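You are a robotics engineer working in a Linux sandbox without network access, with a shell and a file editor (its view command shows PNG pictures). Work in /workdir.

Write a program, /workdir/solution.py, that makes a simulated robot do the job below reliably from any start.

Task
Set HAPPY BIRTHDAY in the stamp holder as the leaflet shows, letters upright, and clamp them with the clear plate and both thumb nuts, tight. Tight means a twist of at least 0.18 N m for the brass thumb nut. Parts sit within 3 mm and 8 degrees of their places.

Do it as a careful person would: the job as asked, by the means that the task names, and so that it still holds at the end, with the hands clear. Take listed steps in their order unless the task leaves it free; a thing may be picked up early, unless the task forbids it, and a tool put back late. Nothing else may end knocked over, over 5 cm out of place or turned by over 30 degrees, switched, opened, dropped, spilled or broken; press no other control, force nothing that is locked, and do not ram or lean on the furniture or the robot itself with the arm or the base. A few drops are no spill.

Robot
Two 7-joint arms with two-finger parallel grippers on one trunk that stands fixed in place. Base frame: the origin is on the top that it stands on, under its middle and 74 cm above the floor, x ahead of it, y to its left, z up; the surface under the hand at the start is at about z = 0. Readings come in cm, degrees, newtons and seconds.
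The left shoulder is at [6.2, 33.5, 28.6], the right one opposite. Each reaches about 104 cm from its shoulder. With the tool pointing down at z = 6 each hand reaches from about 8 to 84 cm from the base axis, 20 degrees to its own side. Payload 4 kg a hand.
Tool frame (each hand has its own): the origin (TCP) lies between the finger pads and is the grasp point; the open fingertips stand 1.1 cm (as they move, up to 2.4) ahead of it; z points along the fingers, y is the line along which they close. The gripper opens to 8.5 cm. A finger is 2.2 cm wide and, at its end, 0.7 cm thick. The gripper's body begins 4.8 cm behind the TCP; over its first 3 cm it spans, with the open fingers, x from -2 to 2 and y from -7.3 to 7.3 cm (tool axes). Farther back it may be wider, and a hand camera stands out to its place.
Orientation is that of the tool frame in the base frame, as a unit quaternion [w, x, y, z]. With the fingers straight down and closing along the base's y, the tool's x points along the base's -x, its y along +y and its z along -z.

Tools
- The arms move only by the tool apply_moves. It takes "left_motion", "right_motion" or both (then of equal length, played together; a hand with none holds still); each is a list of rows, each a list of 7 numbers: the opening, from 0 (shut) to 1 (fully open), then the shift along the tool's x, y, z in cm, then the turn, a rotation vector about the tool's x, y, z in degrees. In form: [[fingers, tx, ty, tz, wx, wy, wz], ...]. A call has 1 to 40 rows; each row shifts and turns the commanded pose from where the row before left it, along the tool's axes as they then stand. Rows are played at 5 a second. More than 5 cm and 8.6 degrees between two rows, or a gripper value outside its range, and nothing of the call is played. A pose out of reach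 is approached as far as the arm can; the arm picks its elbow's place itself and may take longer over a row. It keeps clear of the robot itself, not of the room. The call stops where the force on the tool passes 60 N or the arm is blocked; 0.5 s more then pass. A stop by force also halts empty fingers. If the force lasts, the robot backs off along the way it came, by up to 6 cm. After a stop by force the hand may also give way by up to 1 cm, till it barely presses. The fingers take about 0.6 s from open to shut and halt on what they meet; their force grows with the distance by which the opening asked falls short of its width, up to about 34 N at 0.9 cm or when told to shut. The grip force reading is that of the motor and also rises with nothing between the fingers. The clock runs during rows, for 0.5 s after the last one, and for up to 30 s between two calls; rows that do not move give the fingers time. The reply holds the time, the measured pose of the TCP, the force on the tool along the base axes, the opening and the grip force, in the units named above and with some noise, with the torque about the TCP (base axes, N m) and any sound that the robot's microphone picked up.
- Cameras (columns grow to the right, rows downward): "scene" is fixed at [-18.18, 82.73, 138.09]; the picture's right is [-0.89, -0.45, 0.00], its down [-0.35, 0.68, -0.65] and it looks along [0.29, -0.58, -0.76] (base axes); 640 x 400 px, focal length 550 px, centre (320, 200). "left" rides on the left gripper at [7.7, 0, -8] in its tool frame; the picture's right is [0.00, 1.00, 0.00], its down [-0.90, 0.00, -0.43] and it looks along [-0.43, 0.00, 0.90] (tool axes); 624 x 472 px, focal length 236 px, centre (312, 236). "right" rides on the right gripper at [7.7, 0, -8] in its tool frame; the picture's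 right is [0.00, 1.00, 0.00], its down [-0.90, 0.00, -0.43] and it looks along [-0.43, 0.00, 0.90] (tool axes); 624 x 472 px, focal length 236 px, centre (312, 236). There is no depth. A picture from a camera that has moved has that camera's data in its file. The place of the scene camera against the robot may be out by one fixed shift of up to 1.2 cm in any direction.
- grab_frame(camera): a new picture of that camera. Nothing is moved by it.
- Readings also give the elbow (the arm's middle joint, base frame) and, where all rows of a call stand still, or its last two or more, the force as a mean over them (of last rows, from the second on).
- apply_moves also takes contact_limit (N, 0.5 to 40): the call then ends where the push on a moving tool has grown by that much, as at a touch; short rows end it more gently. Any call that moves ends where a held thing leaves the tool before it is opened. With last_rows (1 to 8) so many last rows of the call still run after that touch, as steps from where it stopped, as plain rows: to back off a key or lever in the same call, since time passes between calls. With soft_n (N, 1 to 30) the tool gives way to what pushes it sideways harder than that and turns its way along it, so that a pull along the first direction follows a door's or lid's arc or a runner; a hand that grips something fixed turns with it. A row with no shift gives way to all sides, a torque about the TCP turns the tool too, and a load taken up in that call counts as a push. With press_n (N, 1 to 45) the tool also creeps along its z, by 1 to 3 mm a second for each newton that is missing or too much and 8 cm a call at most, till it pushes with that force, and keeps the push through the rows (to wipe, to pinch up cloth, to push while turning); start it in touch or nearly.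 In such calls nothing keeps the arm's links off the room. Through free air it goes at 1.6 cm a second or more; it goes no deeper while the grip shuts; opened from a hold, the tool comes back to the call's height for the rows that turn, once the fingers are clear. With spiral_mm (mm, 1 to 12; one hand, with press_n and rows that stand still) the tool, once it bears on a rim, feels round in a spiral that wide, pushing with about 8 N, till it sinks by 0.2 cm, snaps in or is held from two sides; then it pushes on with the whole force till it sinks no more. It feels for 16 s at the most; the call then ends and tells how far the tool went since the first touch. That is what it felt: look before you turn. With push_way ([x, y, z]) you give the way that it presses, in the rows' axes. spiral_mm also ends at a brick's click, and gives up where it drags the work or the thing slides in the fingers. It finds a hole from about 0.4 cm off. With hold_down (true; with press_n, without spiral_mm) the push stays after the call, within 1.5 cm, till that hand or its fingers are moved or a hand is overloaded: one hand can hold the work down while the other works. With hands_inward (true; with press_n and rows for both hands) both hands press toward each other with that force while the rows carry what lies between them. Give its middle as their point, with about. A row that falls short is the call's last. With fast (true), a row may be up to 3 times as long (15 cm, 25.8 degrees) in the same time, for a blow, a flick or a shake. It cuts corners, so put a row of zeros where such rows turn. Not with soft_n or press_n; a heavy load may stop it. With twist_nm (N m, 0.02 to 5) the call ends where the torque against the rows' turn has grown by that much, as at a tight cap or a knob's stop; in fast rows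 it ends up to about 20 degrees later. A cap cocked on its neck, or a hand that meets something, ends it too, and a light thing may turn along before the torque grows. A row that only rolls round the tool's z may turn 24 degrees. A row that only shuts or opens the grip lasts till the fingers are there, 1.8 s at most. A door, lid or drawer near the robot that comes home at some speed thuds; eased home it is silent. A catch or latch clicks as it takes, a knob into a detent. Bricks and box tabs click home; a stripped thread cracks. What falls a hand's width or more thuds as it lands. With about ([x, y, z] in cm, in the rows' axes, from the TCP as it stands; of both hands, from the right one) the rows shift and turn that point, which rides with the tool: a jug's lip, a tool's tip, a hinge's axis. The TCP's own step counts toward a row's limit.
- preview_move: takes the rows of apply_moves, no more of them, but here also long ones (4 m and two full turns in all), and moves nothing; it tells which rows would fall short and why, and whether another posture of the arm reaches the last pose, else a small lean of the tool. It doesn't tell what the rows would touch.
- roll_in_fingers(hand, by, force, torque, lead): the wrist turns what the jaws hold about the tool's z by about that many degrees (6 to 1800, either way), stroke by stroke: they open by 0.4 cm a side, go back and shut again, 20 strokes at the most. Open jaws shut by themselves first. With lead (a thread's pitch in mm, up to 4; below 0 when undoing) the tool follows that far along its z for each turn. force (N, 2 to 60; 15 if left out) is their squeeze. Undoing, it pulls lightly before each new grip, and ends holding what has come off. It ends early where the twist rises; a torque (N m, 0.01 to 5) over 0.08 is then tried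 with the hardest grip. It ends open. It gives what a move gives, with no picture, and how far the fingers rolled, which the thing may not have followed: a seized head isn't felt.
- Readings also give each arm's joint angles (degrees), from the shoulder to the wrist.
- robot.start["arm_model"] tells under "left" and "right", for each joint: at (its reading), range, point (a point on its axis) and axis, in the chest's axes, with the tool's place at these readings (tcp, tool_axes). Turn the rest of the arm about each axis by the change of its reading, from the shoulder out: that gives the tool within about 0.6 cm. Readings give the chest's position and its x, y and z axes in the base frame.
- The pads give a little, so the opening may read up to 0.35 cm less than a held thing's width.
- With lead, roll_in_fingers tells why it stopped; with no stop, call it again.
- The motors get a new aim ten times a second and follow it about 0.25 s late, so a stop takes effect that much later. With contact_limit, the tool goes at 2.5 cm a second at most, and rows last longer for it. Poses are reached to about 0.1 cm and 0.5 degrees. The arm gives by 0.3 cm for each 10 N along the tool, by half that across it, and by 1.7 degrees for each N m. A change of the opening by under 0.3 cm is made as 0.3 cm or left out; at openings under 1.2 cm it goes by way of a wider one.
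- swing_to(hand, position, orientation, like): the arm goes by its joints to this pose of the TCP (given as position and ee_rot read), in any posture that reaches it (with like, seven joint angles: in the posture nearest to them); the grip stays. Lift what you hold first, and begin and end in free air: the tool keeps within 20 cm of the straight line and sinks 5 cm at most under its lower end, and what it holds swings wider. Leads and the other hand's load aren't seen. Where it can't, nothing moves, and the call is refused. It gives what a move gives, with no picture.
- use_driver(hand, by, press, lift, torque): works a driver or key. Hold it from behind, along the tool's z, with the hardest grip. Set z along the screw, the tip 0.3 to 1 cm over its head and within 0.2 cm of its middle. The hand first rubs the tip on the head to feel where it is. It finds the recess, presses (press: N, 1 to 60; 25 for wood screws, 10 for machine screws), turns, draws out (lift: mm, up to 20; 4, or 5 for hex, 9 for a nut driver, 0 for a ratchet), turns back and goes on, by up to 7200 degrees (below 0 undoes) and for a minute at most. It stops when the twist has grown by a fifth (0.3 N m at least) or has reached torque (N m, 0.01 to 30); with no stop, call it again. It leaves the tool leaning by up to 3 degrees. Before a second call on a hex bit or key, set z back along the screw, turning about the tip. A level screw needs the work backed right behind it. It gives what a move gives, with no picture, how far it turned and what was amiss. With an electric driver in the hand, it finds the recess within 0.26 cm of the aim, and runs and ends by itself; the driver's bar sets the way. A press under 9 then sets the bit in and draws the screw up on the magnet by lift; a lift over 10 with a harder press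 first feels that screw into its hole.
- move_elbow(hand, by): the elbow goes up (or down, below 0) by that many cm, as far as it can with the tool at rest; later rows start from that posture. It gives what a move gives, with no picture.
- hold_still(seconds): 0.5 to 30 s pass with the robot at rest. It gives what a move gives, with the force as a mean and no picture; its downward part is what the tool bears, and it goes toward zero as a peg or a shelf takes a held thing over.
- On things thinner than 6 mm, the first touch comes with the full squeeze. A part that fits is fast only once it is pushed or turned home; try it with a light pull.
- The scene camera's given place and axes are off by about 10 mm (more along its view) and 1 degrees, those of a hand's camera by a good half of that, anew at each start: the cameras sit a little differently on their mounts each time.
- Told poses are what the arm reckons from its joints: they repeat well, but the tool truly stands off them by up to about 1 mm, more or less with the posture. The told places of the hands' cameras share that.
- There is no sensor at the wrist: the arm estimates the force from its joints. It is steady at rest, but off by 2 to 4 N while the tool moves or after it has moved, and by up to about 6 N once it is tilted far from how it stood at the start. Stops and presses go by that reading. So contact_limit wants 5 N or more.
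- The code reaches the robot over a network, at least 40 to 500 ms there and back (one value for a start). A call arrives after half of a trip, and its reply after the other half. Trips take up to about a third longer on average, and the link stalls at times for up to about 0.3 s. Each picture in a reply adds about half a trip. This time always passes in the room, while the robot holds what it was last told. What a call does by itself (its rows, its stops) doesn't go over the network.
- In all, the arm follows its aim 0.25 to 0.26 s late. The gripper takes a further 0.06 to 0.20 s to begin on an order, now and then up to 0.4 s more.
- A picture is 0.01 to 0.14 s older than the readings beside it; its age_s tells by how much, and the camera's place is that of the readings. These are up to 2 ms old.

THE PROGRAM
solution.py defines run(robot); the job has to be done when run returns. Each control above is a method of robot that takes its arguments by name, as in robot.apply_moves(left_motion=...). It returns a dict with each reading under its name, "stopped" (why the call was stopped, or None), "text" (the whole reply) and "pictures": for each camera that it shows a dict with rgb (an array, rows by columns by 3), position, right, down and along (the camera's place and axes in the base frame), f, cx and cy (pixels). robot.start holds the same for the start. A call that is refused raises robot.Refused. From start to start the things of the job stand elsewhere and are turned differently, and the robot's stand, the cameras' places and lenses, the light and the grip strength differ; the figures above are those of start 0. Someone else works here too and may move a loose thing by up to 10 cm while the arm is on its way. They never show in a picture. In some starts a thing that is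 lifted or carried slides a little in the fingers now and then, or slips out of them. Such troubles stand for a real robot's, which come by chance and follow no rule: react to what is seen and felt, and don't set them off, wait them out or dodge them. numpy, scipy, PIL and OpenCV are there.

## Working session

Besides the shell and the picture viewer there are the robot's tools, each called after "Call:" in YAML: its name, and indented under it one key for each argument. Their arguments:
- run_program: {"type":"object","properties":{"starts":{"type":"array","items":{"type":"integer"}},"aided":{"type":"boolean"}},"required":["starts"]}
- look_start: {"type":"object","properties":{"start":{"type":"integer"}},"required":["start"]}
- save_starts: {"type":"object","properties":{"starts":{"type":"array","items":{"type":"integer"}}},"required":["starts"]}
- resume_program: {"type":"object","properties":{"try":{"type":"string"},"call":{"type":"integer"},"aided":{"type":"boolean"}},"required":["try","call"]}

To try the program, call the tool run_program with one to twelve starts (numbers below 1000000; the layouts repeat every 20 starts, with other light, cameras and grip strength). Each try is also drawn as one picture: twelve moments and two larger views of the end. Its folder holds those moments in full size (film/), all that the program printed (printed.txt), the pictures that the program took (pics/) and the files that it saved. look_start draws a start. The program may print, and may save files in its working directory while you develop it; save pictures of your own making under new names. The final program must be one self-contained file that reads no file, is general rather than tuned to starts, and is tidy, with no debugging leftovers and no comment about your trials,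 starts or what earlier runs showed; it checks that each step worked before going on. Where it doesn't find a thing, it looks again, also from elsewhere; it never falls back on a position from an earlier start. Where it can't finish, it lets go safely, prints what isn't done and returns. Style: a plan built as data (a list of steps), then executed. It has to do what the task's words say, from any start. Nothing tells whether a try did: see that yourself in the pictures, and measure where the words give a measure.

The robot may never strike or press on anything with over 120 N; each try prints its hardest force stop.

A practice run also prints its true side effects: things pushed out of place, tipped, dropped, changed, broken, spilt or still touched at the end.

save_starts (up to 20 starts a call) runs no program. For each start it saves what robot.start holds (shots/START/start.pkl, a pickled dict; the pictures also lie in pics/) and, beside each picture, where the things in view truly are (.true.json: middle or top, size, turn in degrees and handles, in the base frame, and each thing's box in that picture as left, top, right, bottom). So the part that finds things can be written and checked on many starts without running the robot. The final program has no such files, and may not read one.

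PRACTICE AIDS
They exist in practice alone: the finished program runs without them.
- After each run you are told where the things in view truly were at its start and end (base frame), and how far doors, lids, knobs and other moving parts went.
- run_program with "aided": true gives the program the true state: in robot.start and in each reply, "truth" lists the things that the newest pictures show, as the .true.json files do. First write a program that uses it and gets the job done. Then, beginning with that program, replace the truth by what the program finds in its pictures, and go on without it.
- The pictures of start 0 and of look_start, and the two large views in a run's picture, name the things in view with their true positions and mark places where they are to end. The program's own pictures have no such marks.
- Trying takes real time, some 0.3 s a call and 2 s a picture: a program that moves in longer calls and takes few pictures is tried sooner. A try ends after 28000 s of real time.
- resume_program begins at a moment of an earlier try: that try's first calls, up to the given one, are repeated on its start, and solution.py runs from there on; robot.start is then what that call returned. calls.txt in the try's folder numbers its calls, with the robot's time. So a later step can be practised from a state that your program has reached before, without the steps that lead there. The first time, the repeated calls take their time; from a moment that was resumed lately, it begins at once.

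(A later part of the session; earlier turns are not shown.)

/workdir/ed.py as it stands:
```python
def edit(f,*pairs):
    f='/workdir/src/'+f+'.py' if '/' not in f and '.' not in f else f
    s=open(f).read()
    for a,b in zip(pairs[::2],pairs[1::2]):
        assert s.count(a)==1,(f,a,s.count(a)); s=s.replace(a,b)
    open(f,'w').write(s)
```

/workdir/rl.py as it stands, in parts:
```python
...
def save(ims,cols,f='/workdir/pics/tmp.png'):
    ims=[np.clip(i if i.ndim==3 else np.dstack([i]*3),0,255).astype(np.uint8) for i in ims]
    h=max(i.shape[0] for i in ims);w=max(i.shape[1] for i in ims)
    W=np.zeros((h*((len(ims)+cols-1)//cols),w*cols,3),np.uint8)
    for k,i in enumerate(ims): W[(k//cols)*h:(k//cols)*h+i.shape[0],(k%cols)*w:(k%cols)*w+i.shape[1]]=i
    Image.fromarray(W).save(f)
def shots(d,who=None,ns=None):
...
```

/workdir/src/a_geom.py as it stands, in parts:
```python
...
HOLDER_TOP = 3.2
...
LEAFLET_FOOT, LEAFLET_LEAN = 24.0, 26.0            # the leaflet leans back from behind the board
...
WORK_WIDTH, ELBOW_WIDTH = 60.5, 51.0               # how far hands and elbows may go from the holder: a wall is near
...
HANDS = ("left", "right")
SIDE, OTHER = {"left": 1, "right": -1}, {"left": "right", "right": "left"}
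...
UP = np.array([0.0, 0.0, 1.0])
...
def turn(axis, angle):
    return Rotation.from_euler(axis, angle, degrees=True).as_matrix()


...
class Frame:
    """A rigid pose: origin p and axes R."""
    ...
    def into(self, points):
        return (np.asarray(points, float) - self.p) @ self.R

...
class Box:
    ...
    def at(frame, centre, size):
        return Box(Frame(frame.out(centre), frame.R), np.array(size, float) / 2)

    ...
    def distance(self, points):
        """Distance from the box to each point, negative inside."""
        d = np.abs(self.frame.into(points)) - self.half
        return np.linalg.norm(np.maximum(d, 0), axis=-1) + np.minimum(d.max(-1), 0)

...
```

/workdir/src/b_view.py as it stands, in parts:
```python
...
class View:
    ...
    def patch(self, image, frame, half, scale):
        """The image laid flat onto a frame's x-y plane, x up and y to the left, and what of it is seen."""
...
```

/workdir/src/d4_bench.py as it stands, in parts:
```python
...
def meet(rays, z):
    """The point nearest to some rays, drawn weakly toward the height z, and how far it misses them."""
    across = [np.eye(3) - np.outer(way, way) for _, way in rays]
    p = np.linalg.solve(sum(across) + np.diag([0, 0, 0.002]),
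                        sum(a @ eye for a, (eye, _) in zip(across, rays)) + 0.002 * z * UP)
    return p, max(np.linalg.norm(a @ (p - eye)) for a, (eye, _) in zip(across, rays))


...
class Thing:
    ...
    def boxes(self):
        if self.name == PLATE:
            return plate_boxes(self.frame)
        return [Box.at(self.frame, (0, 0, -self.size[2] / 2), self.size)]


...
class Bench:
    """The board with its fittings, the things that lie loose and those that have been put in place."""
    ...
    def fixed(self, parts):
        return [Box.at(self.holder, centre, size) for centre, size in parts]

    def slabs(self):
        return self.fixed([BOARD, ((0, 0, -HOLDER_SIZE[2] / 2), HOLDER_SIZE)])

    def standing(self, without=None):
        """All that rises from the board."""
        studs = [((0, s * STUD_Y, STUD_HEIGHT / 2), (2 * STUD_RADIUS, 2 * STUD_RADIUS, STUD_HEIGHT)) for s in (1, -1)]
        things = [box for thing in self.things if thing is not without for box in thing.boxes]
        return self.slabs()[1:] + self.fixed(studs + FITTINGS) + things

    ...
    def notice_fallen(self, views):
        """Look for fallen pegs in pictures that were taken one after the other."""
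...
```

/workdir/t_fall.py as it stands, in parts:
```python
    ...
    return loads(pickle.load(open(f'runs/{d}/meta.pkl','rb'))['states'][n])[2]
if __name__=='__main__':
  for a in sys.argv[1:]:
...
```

Call:
run_program:
  starts: [5000,5001,5002,5003,5004,5005,5006,5007,5008,5009,5010,5011]

```text
start 5000: the program ran to its end; ended at 1018 s after 541 calls; force stops 0; side effects: none; picture: runs/022_start5000/film.png
truly, at the start (base frame, cm): letter h peg middle [43.3, 11.2, 3.5], turned 52.0 degrees; letter a peg middle [48.4, -28.8, 3.5], turned 177.0 degrees; letter p peg middle [42.1, 7.0, 3.5], turned -93.0 degrees; letter p peg middle [41.3, -38.2, 3.5], turned 57.0 degrees; letter y peg middle [37.4, 21.4, 3.5], turned -169.0 degrees; letter b peg middle [37.7, -23.5, 3.5], turned -60.0 degrees; letter i peg middle [51.0, 11.1, 1.3], turned -1.0 degrees; letter r peg middle [46.1, -22.4, 3.5], turned 33.0 degrees; letter t peg middle [37.7, 7.1, 3.5], turned -100.0 degrees; letter h peg middle [39.8, -41.6, 3.5], turned 153.0 degrees; letter d peg middle [31.1, 25.5, 3.5], turned 164.0 degrees; letter a peg middle [33.1, -6.7, 3.5], turned -52.0 degrees; letter y peg middle [30.7, -27.4, 3.5], turned -50.0 degrees; clamp plate middle [38.5, -7.0, 4.0], turned -90.0 degrees; brass thumb nut middle [46.8, -5.3, 2.4], turned -175.0 degrees; brass thumb nut middle [46.7, -12.4, 2.4], turned -154.0 degrees
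truly, at the end (base frame, cm): letter h peg middle [28.9, -3.0, 3.6], turned -91.0 degrees; letter a peg middle [24.9, -12.0, 3.6], turned -91.0 degrees; letter p peg middle [28.9, -7.0, 3.6], turned -91.0 degrees; letter p peg middle [28.9, -9.1, 3.6], turned -91.0 degrees; letter b peg middle [25.1, 0.1, 3.6], turned -91.0 degrees; letter i peg middle [25.1, -1.9, 3.6], turned -91.0 degrees; letter r peg middle [25.0, -3.9, 3.6], turned -91.0 degrees; letter t peg middle [25.0, -5.9, 3.6], turned -91.0 degrees; letter h peg middle [25.0, -8.0, 3.6], turned -91.0 degrees; letter d peg middle [25.0, -10.0, 3.6], turned -91.0 degrees; letter a peg middle [28.9, -5.0, 3.6], turned -91.0 degrees; letter y peg middle [25.0, -14.0, 3.6], turned -91.0 degrees; clamp plate middle [26.9, -7.1, 7.2], turned -90.0 degrees; brass thumb nut middle [26.9, -16.8, 6.9], turned -176.0 degrees; brass thumb nut middle [27.1, 2.8, 6.9], turned 142.0 degrees; letter n peg middle [27.5, -37.8, 3.7], turned -90.0 degrees
HAPPY BIRTHDAY is set and clamped.

start 5001: the program ran to its end; ended at 1226 s after 571 calls; force stops 0; side effects: none; picture: runs/022_start5001/film.png
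truly, at the start (base frame, cm): letter h peg middle [36.1, 14.2, 3.5], turned -76.0 degrees; letter a peg middle [45.8, -23.5, 2.5], turned 2.0 degrees; letter p peg middle [31.8, 6.9, 3.5], turned 161.0 degrees; letter p peg middle [26.8, -52.7, 0.8], turned 137.0 degrees; letter y peg middle [23.0, 28.7, 3.5], turned -150.0 degrees; letter b peg middle [33.6, -26.7, 3.5], turned -155.0 degrees; letter i peg middle [41.0, 21.7, 3.5], turned -174.0 degrees; letter r peg middle [40.3, -10.3, 3.5], turned 45.0 degrees; letter t peg middle [24.2, 6.4, 3.5], turned 162.0 degrees; letter h peg middle [26.5, -42.6, 3.5], turned -167.0 degrees; letter d peg middle [34.5, 19.0, 3.5], turned -132.0 degrees; letter a peg middle [41.6, -2.9, 3.5], turned -57.0 degrees; letter y peg middle [37.8, -25.6, 3.5], turned -159.0 degrees; clamp plate middle [33.5, -7.0, 4.0], turned -90.0 degrees; brass thumb nut middle [41.6, 14.7, 2.4], turned 108.0 degrees; brass thumb nut middle [41.6, -17.3, 2.4], turned -64.0 degrees
truly, at the end (base frame, cm): letter h peg middle [24.0, -2.9, 3.6], turned -91.0 degrees; letter a peg middle [20.0, -12.0, 3.6], turned -91.0 degrees; letter p peg middle [24.0, -7.1, 3.6], turned -91.0 degrees; letter p peg middle [23.9, -9.1, 3.6], turned -91.0 degrees; letter y peg middle [19.9, -14.0, 3.6], turned -91.0 degrees; letter b peg middle [20.1, 0.1, 3.6], turned -91.0 degrees; letter i peg middle [20.1, -1.9, 3.6], turned 89.0 degrees; letter r peg middle [20.1, -4.0, 3.6], turned -91.0 degrees; letter t peg middle [20.1, -5.9, 3.6], turned -91.0 degrees; letter h peg middle [20.0, -8.0, 3.6], turned -91.0 degrees; letter d peg middle [20.0, -9.9, 3.6], turned -91.0 degrees; letter a peg middle [24.0, -4.9, 3.6], turned -91.0 degrees; letter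 y peg middle [23.9, -11.1, 3.6], turned -91.0 degrees; clamp plate middle [22.0, -7.1, 7.2], turned -91.0 degrees; brass thumb nut middle [22.1, 2.8, 6.9], turned 34.0 degrees; brass thumb nut middle [21.9, -16.8, 6.9], turned -66.0 degrees
HAPPY BIRTHDAY is set and clamped.

start 5002: the program ran to its end; ended at 965 s after 512 calls; force stops 0; side effects: none; picture: runs/022_start5002/film.png
truly, at the start (base frame, cm): letter h peg middle [38.2, 20.1, 3.5], turned 157.0 degrees; letter a peg middle [40.8, -23.7, 3.5], turned 170.0 degrees; letter p peg middle [27.5, 20.0, 3.7], turned -90.0 degrees; letter p peg middle [30.4, -35.9, 3.5], turned -72.0 degrees; letter y peg middle [30.3, 38.6, 3.5], turned 10.0 degrees; letter b peg middle [29.8, -15.4, 3.5], turned 94.0 degrees; letter i peg middle [47.4, 28.7, 3.5], turned 163.0 degrees; letter r peg middle [45.2, -14.3, 3.5], turned -21.0 degrees; letter t peg middle [32.9, -0.4, 3.5], turned -70.0 degrees; letter h peg middle [46.6, -25.9, 3.5], turned 42.0 degrees; letter d peg middle [42.5, 26.2, 3.5], turned -115.0 degrees; letter a peg middle [31.3, 19.9, 3.5], turned -144.0 degrees; letter y peg middle [32.8, -4.0, 3.5], turned 69.0 degrees; clamp plate middle [38.5, 3.0, 4.0], turned -90.0 degrees; brass thumb nut middle [45.3, 15.4, 2.4], turned -151.0 degrees; brass thumb nut middle [44.5, -7.4, 2.4], turned 162.0 degrees
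truly, at the end (base frame, cm): letter h peg middle [29.0, 7.0, 3.6], turned -91.0 degrees; letter a peg middle [29.0, 5.0, 3.6], turned -91.0 degrees; letter p peg middle [29.0, 3.0, 3.6], turned -91.0 degrees; letter p peg middle [28.9, 0.9, 3.6], turned -91.0 degrees; letter y peg middle [28.9, -1.1, 3.6], turned -91.0 degrees; letter b peg middle [25.2, 10.1, 3.6], turned -91.0 degrees; letter i peg middle [25.1, 8.1, 3.6], turned 89.0 degrees; letter r peg middle [25.2, 6.1, 3.6], turned -91.0 degrees; letter t peg middle [25.1, 4.1, 3.6], turned -91.0 degrees; letter h peg middle [25.0, 2.1, 3.6], turned -91.0 degrees; letter d peg middle [25.0, 0.0, 3.6], turned -91.0 degrees; letter a peg middle [24.9, -2.0, 3.6], turned -91.0 degrees; letter y peg middle [24.9, -4.0, 3.6], turned -91.0 degrees; clamp plate middle [27.0, 3.1, 7.2], turned -91.0 degrees; brass thumb nut middle [27.2, 12.8, 6.9], turned 132.0 degrees; brass thumb nut middle [26.8, -6.8, 6.9], turned 160.0 degrees
run the left nut down onto the plate: the left hand did not get where it was sent: stopped in row 3 (left hand): the held thing left the tool; the commanded pose is now the measured one
run the right nut down onto the plate: the right hand did not get where it was sent: stopped in row 3 (right hand): the held thing left the tool; the commanded pose is now the measured one
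HAPPY BIRTHDAY is set and clamped.

start 5003: the program ran to its end; ended at 1011 s after 456 calls; force stops 0; side effects: none; picture: runs/022_start5003/film.png
truly, at the start (base frame, cm): letter h peg middle [31.6, 21.3, 3.5], turned -99.0 degrees; letter a peg middle [35.4, -27.7, 3.5], turned -155.0 degrees; letter p peg middle [38.7, 17.6, 3.5], turned 127.0 degrees; letter p peg middle [36.5, -22.0, 3.5], turned -14.0 degrees; letter y peg middle [24.9, 30.4, 3.5], turned 84.0 degrees; letter b peg middle [28.0, 8.6, 3.5], turned -89.0 degrees; letter i peg middle [43.1, 25.1, 3.5], turned -115.0 degrees; letter r peg middle [35.9, -6.8, 3.5], turned -37.0 degrees; letter t peg middle [39.5, 22.5, 3.5], turned -99.0 degrees; letter h peg middle [25.9, -28.5, 3.5], turned -164.0 degrees; letter d peg middle [43.0, 16.4, 3.5], turned -75.0 degrees; letter a peg middle [40.4, 8.3, 3.5], turned 34.0 degrees; letter y peg middle [26.3, -5.6, 3.5], turned 33.0 degrees; clamp plate middle [33.5, 8.0, 4.0], turned -90.0 degrees; brass thumb nut middle [26.4, 23.0, 2.4], turned -117.0 degrees; brass thumb nut middle [39.7, 4.1, 2.4], turned 4.0 degrees
truly, at the end (base frame, cm): letter h peg middle [23.9, 12.0, 3.6], turned -90.0 degrees; letter a peg middle [20.0, 3.0, 3.6], turned -90.0 degrees; letter p peg middle [23.9, 7.9, 3.6], turned -90.0 degrees; letter p peg middle [23.9, 6.0, 3.6], turned -90.0 degrees; letter y peg middle [20.0, 1.0, 3.6], turned -90.0 degrees; letter b peg middle [20.1, 15.0, 3.6], turned -90.0 degrees; letter i peg middle [20.1, 13.0, 3.6], turned -90.0 degrees; letter r peg middle [20.1, 11.0, 3.6], turned -90.0 degrees; letter t peg middle [20.1, 8.9, 3.6], turned -90.0 degrees; letter h peg middle [20.1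, 7.0, 3.6], turned -90.0 degrees; letter d peg middle [20.0, 5.0, 3.6], turned -90.0 degrees; letter a peg middle [23.9, 10.0, 3.6], turned -90.0 degrees; letter y peg middle [23.9, 3.9, 3.6], turned -90.0 degrees; clamp plate middle [21.8, 7.9, 7.2], turned -90.0 degrees; brass thumb nut middle [21.9, -1.8, 6.9], turned -113.0 degrees; brass thumb nut middle [22.0, 17.8, 6.9], turned -65.0 degrees
HAPPY BIRTHDAY is set and clamped.

start 5004: the program ran to its end; ended at 929 s after 458 calls; force stops 0; side effects: none; picture: runs/022_start5004/film.png
truly, at the start (base frame, cm): letter h peg middle [25.7, 16.8, 3.5], turned 95.0 degrees; letter a peg middle [42.6, -25.9, 3.5], turned 94.0 degrees; letter p peg middle [27.6, 11.8, 3.5], turned -68.0 degrees; letter p peg middle [34.1, -26.9, 3.5], turned -136.0 degrees; letter y peg middle [22.0, 32.8, 3.5], turned 54.0 degrees; letter b peg middle [28.5, -16.1, 3.5], turned 89.0 degrees; letter i peg middle [32.9, 37.0, 3.5], turned 171.0 degrees; letter r peg middle [32.0, -19.8, 3.5], turned 178.0 degrees; letter t peg middle [38.0, 11.7, 3.5], turned -44.0 degrees; letter h peg middle [38.3, -37.0, 3.5], turned -161.0 degrees; letter d peg middle [25.4, 30.3, 3.5], turned -70.0 degrees; letter a peg middle [28.3, 5.3, 3.5], turned 105.0 degrees; letter y peg middle [39.0, -13.3, 3.5], turned 36.0 degrees; clamp plate middle [33.5, -2.0, 4.0], turned -90.0 degrees; brass thumb nut middle [33.5, 16.0, 2.4], turned 75.0 degrees; brass thumb nut middle [40.4, -8.1, 2.4], turned -97.0 degrees
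truly, at the end (base frame, cm): letter h peg middle [20.0, -2.9, 3.6], turned -90.0 degrees; letter a peg middle [23.9, 0.1, 3.6], turned -90.0 degrees; letter p peg middle [23.9, -4.1, 3.6], turned -90.0 degrees; letter p peg middle [23.9, -2.0, 3.6], turned -90.0 degrees; letter y peg middle [20.0, -9.0, 3.6], turned -90.0 degrees; letter b peg middle [20.1, 5.1, 3.6], turned -90.0 degrees; letter i peg middle [20.1, 3.1, 3.6], turned 90.0 degrees; letter r peg middle [20.1, 1.1, 3.6], turned -90.0 degrees; letter t peg middle [20.1, -0.9, 3.6], turned -90.0 degrees; letter h peg middle [23.9, 2.0, 3.6], turned -90.0 degrees; letter d peg middle [20.0, -4.9, 3.6], turned -90.0 degrees; letter a peg middle [20.0, -7.0, 3.6], turned -90.0 degrees; letter y peg middle [23.9, -6.1, 3.6], turned -90.0 degrees; clamp plate middle [22.0, -2.1, 7.2], turned -90.0 degrees; brass thumb nut middle [21.9, -11.8, 7.0], turned 126.0 degrees; brass thumb nut middle [22.0, 7.8, 6.9], turned 130.0 degrees
HAPPY BIRTHDAY is set and clamped.

start 5005: the program ran to its end; ended at 885 s after 478 calls; force stops 0; side effects: none; picture: runs/022_start5005/film.png
truly, at the start (base frame, cm): letter h peg middle [41.1, 27.7, 3.5], turned -149.0 degrees; letter a peg middle [49.9, -16.6, 2.0], turned -179.0 degrees; letter p peg middle [43.8, 10.1, 3.5], turned -127.0 degrees; letter p peg middle [26.3, -27.8, 3.5], turned -121.0 degrees; letter y peg middle [37.6, 40.7, 3.5], turned 158.0 degrees; letter b peg middle [46.2, -1.1, 3.5], turned -128.0 degrees; letter i peg middle [40.9, 38.8, 3.5], turned -33.0 degrees; letter r peg middle [33.7, -5.5, 3.5], turned -54.0 degrees; letter t peg middle [26.1, 21.7, 3.5], turned 8.0 degrees; letter h peg middle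 [40.8, -16.1, 3.5], turned 25.0 degrees; letter d peg middle [43.7, 33.6, 3.5], turned -151.0 degrees; letter a peg middle [44.4, 13.6, 3.5], turned 156.0 degrees; letter y peg middle [27.5, -9.0, 3.7], turned -90.0 degrees; clamp plate middle [38.5, 8.0, 4.0], turned -90.0 degrees; brass thumb nut middle [46.9, 24.6, 2.4], turned -167.0 degrees; brass thumb nut middle [46.8, -12.4, 2.4], turned -154.0 degrees
truly, at the end (base frame, cm): letter h peg middle [25.1, 7.0, 3.6], turned -91.0 degrees; letter a peg middle [25.0, 3.0, 3.6], turned -91.0 degrees; letter p peg middle [29.0, 8.0, 3.6], turned -91.0 degrees; letter p peg middle [28.9, 5.9, 3.6], turned -91.0 degrees; letter y peg middle [25.0, 1.0, 3.6], turned -91.0 degrees; letter b peg middle [25.3, 15.1, 3.6], turned -91.0 degrees; letter i peg middle [25.2, 13.1, 3.6], turned -91.0 degrees; letter r peg middle [25.1, 11.1, 3.6], turned -91.0 degrees; letter t peg middle [25.1, 9.1, 3.6], turned -91.0 degrees; letter h peg middle [29.0, 12.0, 3.6], turned -91.0 degrees; letter d peg middle [25.0, 5.0, 3.6], turned -91.0 degrees; letter a peg middle [29.0, 10.0, 3.6], turned -91.0 degrees; letter y peg middle [28.9, 3.9, 3.6], turned -91.0 degrees; clamp plate middle [27.1, 7.9, 7.2], turned -91.0 degrees; brass thumb nut middle [27.2, 17.8, 6.9], turned 76.0 degrees; brass thumb nut middle [26.8, -1.8, 7.0], turned -105.0 degrees
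run the left nut down onto the plate: the nut is no longer where it was seen
HAPPY BIRTHDAY is set and clamped.

start 5006: the program ran to its end; ended at 1516 s after 975 calls; force stops 0; side effects: none; picture: runs/022_start5006/film.png
truly, at the start (base frame, cm): letter h peg middle [33.1, 0.6, 3.5], turned -44.0 degrees; letter a peg middle [47.3, -22.5, 3.5], turned 16.0 degrees; letter p peg middle [45.2, 14.6, 3.5], turned 29.0 degrees; letter p peg middle [29.5, -33.0, 3.5], turned -30.0 degrees; letter y peg middle [31.5, 34.4, 2.3], turned -169.0 degrees; letter b peg middle [27.5, -18.6, 3.7], turned -90.0 degrees; letter i peg middle [25.6, 36.5, 3.5], turned 87.0 degrees; letter r peg middle [32.9, 8.8, 3.5], turned -94.0 degrees; letter t peg middle [44.8, 1.8, 3.5], turned 120.0 degrees; letter h peg middle [48.5, -10.5, 3.5], turned 57.0 degrees; letter d peg middle [37.6, 33.4, 3.5], turned -19.0 degrees; letter a peg middle [46.2, 23.9, 3.5], turned 163.0 degrees; letter y peg middle [43.6, -8.0, 3.5], turned -16.0 degrees; clamp plate middle [38.5, 3.0, 4.0], turned -90.0 degrees; brass thumb nut middle [43.5, 18.5, 2.4], turned 94.0 degrees; brass thumb nut middle [38.6, -17.2, 2.4], turned -179.0 degrees
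truly, at the end (base frame, cm): letter h peg middle [28.9, 7.1, 3.6], turned -90.0 degrees; letter a peg middle [25.1, -2.0, 3.6], turned -90.0 degrees; letter p peg middle [28.9, 3.0, 3.6], turned -90.0 degrees; letter p peg middle [28.9, 1.0, 3.6], turned -90.0 degrees; letter y peg middle [53.9, 32.6, 0.8], turned 164.0 degrees; letter b peg middle [25.1, 10.0, 3.6], turned -90.0 degrees; letter i peg middle [25.1, 8.0, 3.6], turned -90.0 degrees; letter r peg middle [25.1, 6.0, 3.6], turned -90.0 degrees; letter t peg middle [25.2, 4.0, 3.6], turned -90.0 degrees; letter h peg middle [25.2, 2.0, 3.6], turned -90.0 degrees; letter d peg middle [25.1, 0.0, 3.6], turned -90.0 degrees; letter a peg middle [28.8, 5.0, 3.6], turned -90.0 degrees; letter y peg middle [28.9, -1.0, 3.6], turned -90.0 degrees; clamp plate middle [38.5, 3.0, 4.0], turned -90.0 degrees; brass thumb nut middle [43.5, 18.5, 2.4], turned 94.0 degrees; brass thumb nut middle [38.6, -17.2, 2.4], turned -179.0 degrees
set letter 13, Y: the left hand did not get where it was sent: stopped in row 6 (left hand): the held thing left the tool; the commanded pose is now the measured one
set letter 13, Y: no Y is in sight
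set letter 13, Y: no Y is in sight
set letter 13, Y: no Y is in sight
set letter 13, Y: no Y is in sight
set letter 13, Y: no Y is in sight
set letter 13, Y: no Y is in sight
set letter 13, Y: no Y is in sight
Not done: set letter 13, Y; check the text; lay the plate over the studs; run the left nut down onto the plate; run the right nut down onto the plate; tighten the left nut; tighten the right nut; re-tighten the left nut; re-tighten the right nut; take the hands clear

start 5007: the program ran to its end; ended at 1053 s after 506 calls; force stops 0; side effects: none; picture: runs/022_start5007/film.png
truly, at the start (base frame, cm): letter h peg middle [40.9, 17.2, 3.5], turned -80.0 degrees; letter a peg middle [26.7, -26.2, 3.5], turned -173.0 degrees; letter p peg middle [33.3, 13.2, 3.5], turned -26.0 degrees; letter p peg middle [25.4, -38.4, 3.5], turned 30.0 degrees; letter y peg middle [40.1, 25.9, 3.5], turned -95.0 degrees; letter b peg middle [26.1, -22.5, 3.5], turned -117.0 degrees; letter i peg middle [22.7, 35.9, 3.5], turned -96.0 degrees; letter r peg middle [24.5, -16.2, 3.5], turned -32.0 degrees; letter t peg middle [27.7, 11.6, 3.5], turned 48.0 degrees; letter h peg middle [43.6, -25.4, 3.5], turned -170.0 degrees; letter d peg middle [26.1, 37.3, 3.5], turned -91.0 degrees; letter a peg middle [28.0, -9.7, 3.5], turned -12.0 degrees; letter y peg middle [32.8, -19.4, 3.5], turned 19.0 degrees; clamp plate middle [33.5, -2.0, 4.0], turned -90.0 degrees; brass thumb nut middle [41.8, 0.6, 2.4], turned 125.0 degrees; brass thumb nut middle [39.7, -11.9, 2.4], turned 34.0 degrees
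truly, at the end (base frame, cm): letter h peg middle [24.0, 2.0, 3.6], turned -91.0 degrees; letter a peg middle [20.1, -6.9, 3.6], turned -91.0 degrees; letter p peg middle [24.0, -1.9, 3.6], turned -91.0 degrees; letter p peg middle [23.9, -4.0, 3.6], turned -92.0 degrees; letter y peg middle [23.9, -6.1, 3.6], turned -91.0 degrees; letter b peg middle [20.3, 5.1, 3.6], turned -91.0 degrees; letter i peg middle [20.3, 3.1, 3.6], turned 89.0 degrees; letter r peg middle [20.2, 1.1, 3.6], turned -91.0 degrees; letter t peg middle [20.2, -0.9, 3.6], turned -91.0 degrees; letter h peg middle [20.1, -2.9, 3.6], turned -91.0 degrees; letter d peg middle [20.1, -4.9, 3.6], turned -90.0 degrees; letter a peg middle [24.0, 0.0, 3.6], turned -91.0 degrees; letter y peg middle [20.0, -9.0, 3.6], turned -90.0 degrees; clamp plate middle [22.0, -1.9, 7.2], turned -91.0 degrees; brass thumb nut middle [22.1, 7.8, 6.9], turned 30.0 degrees; brass thumb nut middle [21.9, -11.8, 6.9], turned 20.0 degrees
HAPPY BIRTHDAY is set and clamped.

start 5008: the program ran to its end; ended at 1085 s after 476 calls; force stops 0; side effects: none; picture: runs/022_start5008/film.png
truly, at the start (base frame, cm): letter h peg middle [38.6, 24.4, 3.5], turned 81.0 degrees; letter p peg middle [34.5, 20.4, 3.5], turned -138.0 degrees; letter p peg middle [33.2, -24.9, 3.5], turned -95.0 degrees; letter y peg middle [32.7, 27.1, 3.5], turned 36.0 degrees; letter b peg middle [28.0, -10.7, 3.5], turned 160.0 degrees; letter i peg middle [31.7, 36.6, 3.5], turned 94.0 degrees; letter r peg middle [41.4, 4.3, 3.5], turned 82.0 degrees; letter t peg middle [39.2, 17.2, 3.5], turned -54.0 degrees; letter h peg middle [35.2, -28.5, 3.5], turned -81.0 degrees; letter d peg middle [37.8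, 37.3, 3.5], turned 107.0 degrees; letter a peg middle [29.5, 20.0, 3.7], turned -90.0 degrees; letter y peg middle [40.3, -14.8, 3.5], turned 3.0 degrees; clamp plate middle [33.5, 3.0, 4.0], turned -90.0 degrees; brass thumb nut middle [41.9, 9.6, 2.4], turned 135.0 degrees; brass thumb nut middle [36.5, -16.0, 2.4], turned -90.0 degrees; letter stamp leaflet middle [56.3, -5.4, 13.3], turned -92.0 degrees
truly, at the end (base frame, cm): letter h peg middle [20.0, 2.1, 3.6], turned -91.0 degrees; letter a peg middle [20.0, -2.1, 3.6], turned -91.0 degrees; letter p peg middle [23.9, 0.9, 3.6], turned -91.0 degrees; letter y peg middle [23.8, -1.1, 3.6], turned -91.0 degrees; letter b peg middle [20.2, 10.0, 3.6], turned -90.0 degrees; letter i peg middle [20.2, 8.1, 3.6], turned -91.0 degrees; letter r peg middle [20.1, 6.0, 3.6], turned -91.0 degrees; letter t peg middle [20.0, 4.1, 3.6], turned -91.0 degrees; letter h peg middle [24.0, 7.0, 3.6], turned -91.0 degrees; letter d peg middle [20.0, -0.1, 3.6], turned -91.0 degrees; letter y peg middle [20.0, -4.1, 3.6], turned -91.0 degrees; clamp plate middle [21.9, 2.9, 7.2], turned -90.0 degrees; brass thumb nut middle [22.1, 12.8, 6.9], turned 1.0 degrees; brass thumb nut middle [21.9, -6.8, 7.0], turned -40.0 degrees; letter n peg middle [22.5, -27.8, 3.7], turned -90.0 degrees; letter k peg middle [29.5, -18.6, 3.7], turned -90.0 degrees
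HAPPY BIRTHDAY is set and clamped.

start 5009: the program ran to its end; ended at 940 s after 438 calls; force stops 0; side effects: none; picture: runs/022_start5009/film.png
truly, at the start (base frame, cm): letter h peg middle [41.4, 17.9, 3.5], turned 29.0 degrees; letter a peg middle [43.3, -10.5, 3.5], turned 148.0 degrees; letter p peg middle [40.5, 3.5, 3.5], turned 151.0 degrees; letter p peg middle [36.0, -39.0, 3.5], turned -117.0 degrees; letter y peg middle [32.5, 20.5, 3.5], turned -74.0 degrees; letter b peg middle [39.8, -3.2, 3.5], turned 99.0 degrees; letter i peg middle [36.3, 35.5, 3.5], turned -161.0 degrees; letter r peg middle [27.1, -17.0, 3.5], turned 2.0 degrees; letter t peg middle [40.6, 13.4, 3.5], turned -51.0 degrees; letter h peg middle [26.2, -29.4, 3.5], turned -90.0 degrees; letter d peg middle [38.4, 28.3, 3.5], turned -40.0 degrees; letter a peg middle [28.3, -6.8, 3.5], turned -22.0 degrees; letter y peg middle [41.5, -18.7, 3.5], turned 75.0 degrees; clamp plate middle [33.5, -2.0, 4.0], turned -90.0 degrees; brass thumb nut middle [36.5, 17.0, 2.4], turned -90.0 degrees; brass thumb nut middle [33.6, -22.1, 2.4], turned -135.0 degrees
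truly, at the end (base frame, cm): letter h peg middle [20.0, -3.0, 3.6], turned -91.0 degrees; letter a peg middle [20.0, -7.0, 3.6], turned -91.0 degrees; letter p peg middle [23.9, -4.1, 3.6], turned -91.0 degrees; letter p peg middle [24.0, -2.1, 3.6], turned -91.0 degrees; letter y peg middle [23.9, -6.1, 3.6], turned -91.0 degrees; letter b peg middle [20.1, 5.0, 3.6], turned -91.0 degrees; letter i peg middle [20.1, 3.0, 3.6], turned 89.0 degrees; letter r peg middle [20.1, 1.1, 3.6], turned -91.0 degrees; letter t peg middle [20.1, -0.9, 3.6], turned -91.0 degrees; letter h peg middle [24.0, 2.0, 3.6], turned -91.0 degrees; letter d peg middle [20.0, -5.0, 3.6], turned -91.0 degrees; letter a peg middle [24.0, -0.1, 3.6], turned -91.0 degrees; letter y peg middle [20.0, -9.1, 3.6], turned -91.0 degrees; clamp plate middle [22.0, -1.9, 7.2], turned -90.0 degrees; brass thumb nut middle [22.1, 7.8, 6.9], turned 137.0 degrees; brass thumb nut middle [21.9, -11.8, 7.0], turned -74.0 degrees
HAPPY BIRTHDAY is set and clamped.

start 5010: the program ran to its end; ended at 916 s after 493 calls; force stops 0; side effects: none; picture: runs/022_start5010/film.png
truly, at the start (base frame, cm): letter h peg middle [45.9, 15.3, 3.5], turned -160.0 degrees; letter a peg middle [45.6, -20.5, 3.5], turned 67.0 degrees; letter p peg middle [31.4, 18.1, 3.5], turned 84.0 degrees; letter p peg middle [37.9, -31.0, 3.5], turned 154.0 degrees; letter y peg middle [47.8, 19.2, 3.5], turned -171.0 degrees; letter b peg middle [27.5, -14.0, 3.7], turned -177.0 degrees; letter i peg middle [48.5, 30.2, 3.5], turned 45.0 degrees; letter r peg middle [41.5, -17.6, 3.5], turned 177.0 degrees; letter t peg middle [38.0, 17.9, 3.5], turned 159.0 degrees; letter d peg middle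 [38.1, 29.7, 3.5], turned 134.0 degrees; letter a peg middle [45.7, -8.3, 3.5], turned -63.0 degrees; letter y peg middle [38.5, -13.6, 3.5], turned 156.0 degrees; clamp plate middle [38.5, 3.0, 4.0], turned -90.0 degrees; brass thumb nut middle [46.8, -0.6, 2.4], turned -119.0 degrees; brass thumb nut middle [45.6, 5.6, 2.4], turned -31.0 degrees; letter stamp leaflet middle [61.5, 5.0, 13.3], turned -93.0 degrees
truly, at the end (base frame, cm): letter h peg middle [29.0, 7.0, 3.6], turned -91.0 degrees; letter a peg middle [25.1, -1.9, 3.6], turned -91.0 degrees; letter p peg middle [28.8, 1.0, 3.6], turned -91.0 degrees; letter p peg middle [28.9, 2.9, 3.6], turned -91.0 degrees; letter y peg middle [25.0, -4.0, 3.6], turned -91.0 degrees; letter b peg middle [25.2, 10.1, 3.6], turned -91.0 degrees; letter i peg middle [25.2, 8.1, 3.6], turned 89.0 degrees; letter r peg middle [25.2, 6.1, 3.6], turned -91.0 degrees; letter t peg middle [25.2, 4.1, 3.6], turned -91.0 degrees; letter h peg middle [25.2, 2.0, 3.6], turned -91.0 degrees; letter d peg middle [25.1, 0.0, 3.6], turned -91.0 degrees; letter a peg middle [29.0, 4.9, 3.6], turned -91.0 degrees; letter y peg middle [28.9, -1.0, 3.6], turned -92.0 degrees; clamp plate middle [27.1, 2.9, 7.2], turned -91.0 degrees; brass thumb nut middle [26.8, -6.8, 6.9], turned -154.0 degrees; brass thumb nut middle [27.2, 12.8, 6.9], turned -125.0 degrees
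HAPPY BIRTHDAY is set and clamped.

start 5011: the program ran to its end; ended at 1116 s after 547 calls; force stops 0; side effects: none; picture: runs/022_start5011/film.png
truly, at the start (base frame, cm): letter h peg middle [32.9, 11.3, 3.5], turned 174.0 degrees; letter a peg middle [37.5, -38.4, 3.5], turned -131.0 degrees; letter p peg middle [26.4, 11.7, 2.3], turned -171.0 degrees; letter p peg middle [25.9, -35.0, 3.5], turned 39.0 degrees; letter y peg middle [35.6, 27.8, 3.5], turned 13.0 degrees; letter b peg middle [41.6, -15.0, 3.5], turned 105.0 degrees; letter i peg middle [35.6, 35.9, 3.5], turned 145.0 degrees; letter r peg middle [41.9, -5.9, 3.5], turned 62.0 degrees; letter t peg middle [36.9, 17.0, 3.5], turned 69.0 degrees; letter h peg middle [37.3, -26.8, 3.5], turned -161.0 degrees; letter d peg middle [26.8, 37.8, 3.5], turned -5.0 degrees; letter a peg middle [41.4, 5.6, 3.5], turned 33.0 degrees; letter y peg middle [25.7, -22.2, 3.5], turned 137.0 degrees; clamp plate middle [33.5, -2.0, 4.0], turned -90.0 degrees; brass thumb nut middle [41.3, 14.0, 2.4], turned 79.0 degrees; brass thumb nut middle [33.4, -20.4, 2.4], turned 28.0 degrees
truly, at the end (base frame, cm): letter h peg middle [24.0, 2.0, 3.6], turned -91.0 degrees; letter y peg middle [23.8, -6.0, 3.6], turned -91.0 degrees; letter b peg middle [20.2, 5.1, 3.6], turned -91.0 degrees; letter i peg middle [20.1, 3.1, 3.6], turned 89.0 degrees; letter r peg middle [20.1, 1.1, 3.6], turned -91.0 degrees; letter t peg middle [20.1, -0.9, 3.6], turned -91.0 degrees; letter h peg middle [20.0, -2.9, 3.6], turned -91.0 degrees; letter d peg middle [20.0, -5.0, 3.6], turned -91.0 degrees; letter a peg middle [20.0, -7.0, 3.6], turned -91.0 degrees; letter y peg middle [19.9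, -9.0, 3.6], turned -91.0 degrees; clamp plate middle [22.0, -2.1, 7.2], turned -90.0 degrees; brass thumb nut middle [22.1, 7.8, 6.9], turned -10.0 degrees; brass thumb nut middle [21.8, -11.8, 6.9], turned 10.0 degrees; letter n peg middle [22.5, -32.8, 3.7], turned -90.0 degrees; letter k peg middle [29.5, -23.6, 3.7], turned -90.0 degrees; address label middle [32.3, 74.0, 7.5], turned -90.0 degrees
set letter 5, Y: the left hand did not get where it was sent: stopped in row 2 (left hand): the held thing left the tool; the commanded pose is now the measured one
set letter 7, I: the left hand did not get where it was sent: stopped in row 7 (left hand): the held thing left the tool; the commanded pose is now the measured one
HAPPY BIRTHDAY is set and clamped.
```

```bash
cd /workdir && md5sum solution.py && cp solution.py solution_v1.txt; ls runs/022_start5006 runs/022_start5006/film; ls runs/022_start5006/pics | wc -l; sed -n 1,3p runs/022_start5006/calls.txt
```

```text
6222781e980789aa8cc3064373af7840  solution.py
runs/022_start5006:
calls.txt
film
film.png
pics
printed.txt
solution.py

runs/022_start5006/film:
00_0s.png
01_49s.png
02_90s.png
03_151s.png
04_244s.png
05_351s.png
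06_544s.png
07_709s.png
08_874s.png
09_1082s.png
10_1265s.png
11_1516s.png
582
1 2.0 s move_elbow
2 4.8 s apply_moves
3 7.4 s apply_moves
```

View /workdir/runs/022_start5006/film.png

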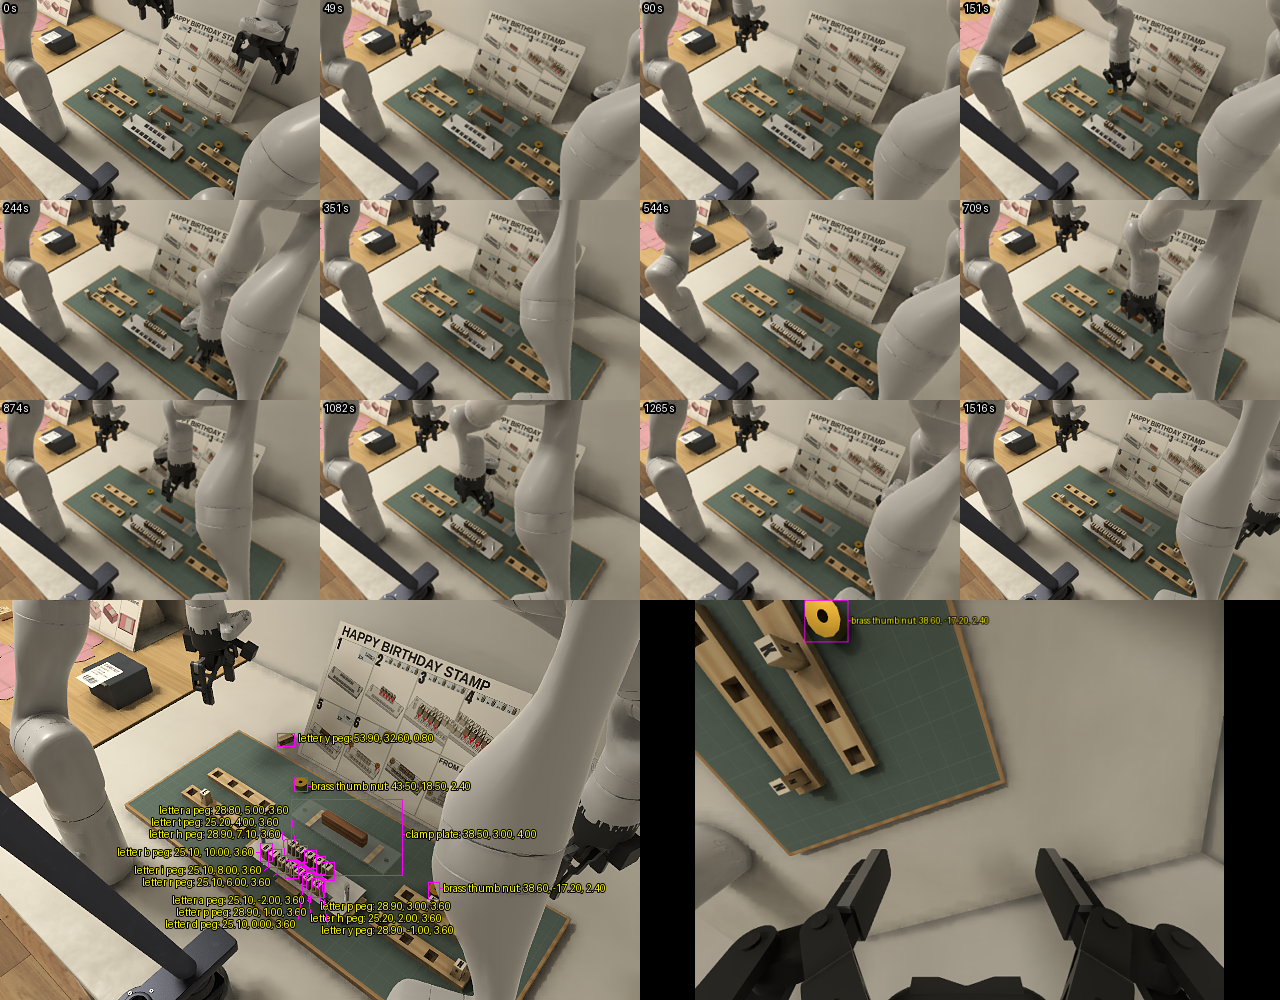

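```bash
cd /workdir && cat > t_leaf.py <<'E'
from rl import *
def face(holder): return holder @ Frame(np.array([24.7,0,-HOLDER_TOP]), turn('y',LEAFLET_LEAN-90)) @ Frame(np.array([9.,0,0]))
if __name__=='__main__':
    ims=[]
    for r in sys.argv[1:]:
        acc=0;cnt=0
        for s in shots(r,'survey'):
            if s.n>80: break
            v=s.view; flat,seen=v.patch(v.grey,face(s.bench.holder),(9,45),6)
            ims.append(flat*seen)
    save(ims,2)
E
python3 t_leaf.py 021_start4008 021_start4015
```

```text
(no output)
```

View /workdir/pics/tmp.png

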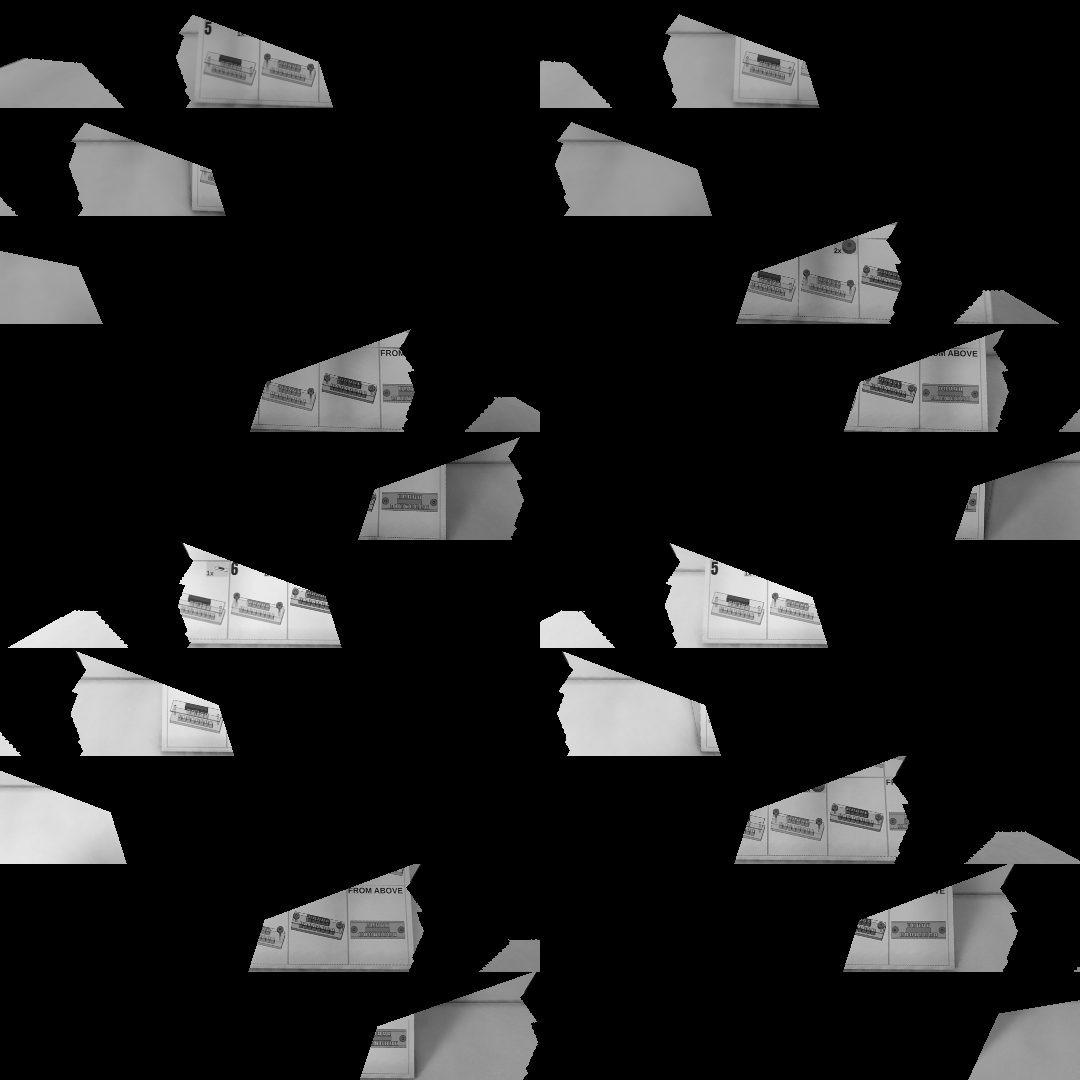

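```bash
cd /workdir && cat > /tmp/e.py <<'E'
import sys,re; sys.path.insert(0,'/workdir')
from ed import edit
edit('a_geom', """LEAFLET_FOOT, LEAFLET_LEAN = 24.0, 26.0            # the leaflet leans back from behind the board
""", """LEAFLET_FOOT, LEAFLET_LEAN = 24.0, 26.0            # the leaflet leans back from behind the board
LEAFLET_WIDTH = 42.0
""",
"""WORK_WIDTH, ELBOW_WIDTH = 60.5, 51.0               # how far hands and elbows may go from the holder: a wall is near
""", """WORK_WIDTH, ELBOW_WIDTH = 60.5, 51.0               # how far hands and elbows may go from the holder: a wall is near
WORK_DEPTH = 42.0
""")
edit('d4_bench', """        self.loose, self.placed = [], {}
""", """        self.loose, self.placed = [], {}
        self.leaflet_reach = {side: WORK_WIDTH for side in (1, -1)}          # to the holder's left and right
""",
'''    def obstacles(self, without=None):
        """All that a hand could meet. The leaflet is taken to stand no nearer than a thing that leans on it."""
        foot = LEAFLET_FOOT
        if without is not None:
            corners = self.holder.into(without.boxes[0].corners())
            foot = max(foot, np.max(corners[:, 0] - (corners[:, 2] + HOLDER_TOP) * np.tan(np.radians(LEAFLET_LEAN))))
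        leaflet = self.holder @ Frame(np.array([foot, 0, -HOLDER_TOP]), turn("y", LEAFLET_LEAN))
        bounds = [((0, s * (WORK_WIDTH + 20), 0), (200, 40, 200)) for s in (1, -1)]
        return [Box.at(leaflet, (10, 0, 14), (20, 200, 33)), self.slabs()[0], *self.standing(without),
                *self.fixed([((0, 0, -HOLDER_TOP - 10), (200, 200, 20)), *bounds])]

    def within_reach(self, p):
        x, y, z = self.holder.into(p)
        return -20 < x < LEAFLET_FOOT + 2 + (z + HOLDER_TOP) / 2 and abs(y) < WORK_WIDTH
''', '''    def leaflet_face(self, back):
        """The frame of the leaflet's foot, set back by so much; z runs up its face."""
        return self.holder @ Frame(np.array([LEAFLET_FOOT + back, 0, -HOLDER_TOP]), turn("y", LEAFLET_LEAN))

    def leaflet(self, back=0.0):
        """The leaflet and the space behind it. Print that went unseen is allowed for at both ends."""
        left, right = self.leaflet_reach.values()
        width = max(left + right, 2 * LEAFLET_WIDTH - left - right)
        return Box.at(self.leaflet_face(back), (10, (left - right) / 2, 14), (20, width, 33))

    def obstacles(self, without=None):
        """All that a hand could meet. The leaflet is taken to stand no nearer than a thing that leans on it."""
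        back = 0.0
        if without is not None and self.leaflet().distance(without.boxes[0].corners()).min() < 0:
            depth = self.leaflet_face(0.0).into(without.boxes[0].corners())[:, 0].max()
            back = min(depth / np.cos(np.radians(LEAFLET_LEAN)), 2.5)
        walls = [((0, s * (WORK_WIDTH + 20), 0), (200, 40, 200)) for s in (1, -1)]
        walls.append(((WORK_DEPTH + 20, 0, 0), (40, 200, 200)))
        return [self.leaflet(back), self.slabs()[0], *self.standing(without),
                *self.fixed([((0, 0, -HOLDER_TOP - 10), (200, 200, 20)), *walls])]

    def within_reach(self, p):
        x, y, _ = self.holder.into(p)
        return -20 < x < WORK_DEPTH - 3 and abs(y) < WORK_WIDTH and self.leaflet(2.0).distance(p) > 0
''',
'''    def notice_plate(self, view):
''', '''    def notice_leaflet(self, views, side):
        """Find how far the leaflet's print reaches to one side."""
        scale, half = 4, (1.5, 40.0)
        band = self.leaflet_face(0.7) @ Frame(7.0 * UP, turn("y", -90))
        ys = half[1] - (np.arange(2 * half[1] * scale) + 0.5) / scale
        printed = np.zeros(len(ys), bool)
        for view in views:
            flat, seen = view.patch(np.log(view.grey + 20), band, half, scale)
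            ink = (cv2.blur(flat, (7, 7)) - flat > 0.07) * cv2.erode(seen.astype(np.uint8), np.ones((7, 7)))
            printed |= ink.sum(0) >= 2
        if printed.sum() > 10 * scale:
            self.leaflet_reach[side] = np.max(side * ys[printed]) + 1.0

    def notice_plate(self, view):
''')
edit('g_job', """        self.bench.notice_fallen(views)

    def find(""", """        if self.bench.leaflet_reach[SIDE[hand]] == WORK_WIDTH:
            self.bench.notice_leaflet(views, SIDE[hand])
        self.bench.notice_fallen(views)

    def find(""")
E
python3 /tmp/e.py; cat > t_leaf.py <<'E'
from rl import *
from multiprocessing import Pool
def f(d):
    d=os.path.basename(d); V={h:[] for h in HANDS}; L=None
    for s in shots(d):
        for t in s.truth or []:
            if 'leaflet' in t['name']: L=t
        if 'survey' in s.who and s.n<80: V[s.view.hand].append(s)
    B=Bench(V['left'][0].bench.holder)
    for h in HANDS: B.notice_leaflet([s.view for s in V[h]],SIDE[h])
    l,r=B.leaflet_reach.values()
    return d[4:],'%.1f %.1f w%.1f'%(l,-r,l+r), '' if L is None else 'true %.1f %.1f'%tuple(B.holder.into(L['centre'])[1]+np.array([21,-21]))
with Pool(8) as P:
    for r in P.map(f,sorted(glob.glob('runs/021*')+glob.glob('runs/019*'))): print(*r)
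E
python3 t_leaf.py
```

```text
start3000 21.6 -24.1 w45.8 
start3001 22.9 -22.6 w45.5 
start3003 20.9 -25.1 w46.0 true 18.5 -23.5
start3006 25.4 -20.9 w46.2 true 24.3 -17.7
start3009 24.1 -21.6 w45.8 
start3011 20.9 -25.6 w46.5 
start3017 27.9 -18.4 w46.2 
start3019 32.6 -12.6 w45.2 true 31.0 -11.0
start4002 25.4 -19.6 w45.0 
start4004 22.1 -23.9 w46.0 
start4005 20.4 -25.6 w46.0 
start4007 23.9 -20.9 w44.8 
start4008 14.6 -31.4 w46.0 
start4010 22.9 -21.4 w44.2 
start4012 25.9 -19.6 w45.5 
start4013 26.9 -19.4 w46.2 
start4014 20.4 -25.6 w46.0 true 17.8 -24.2
start4015 20.6 -25.4 w46.0 true 18.0 -24.0
start4016 21.6 -24.1 w45.8 
start4018 18.9 -29.6 w48.5 
```

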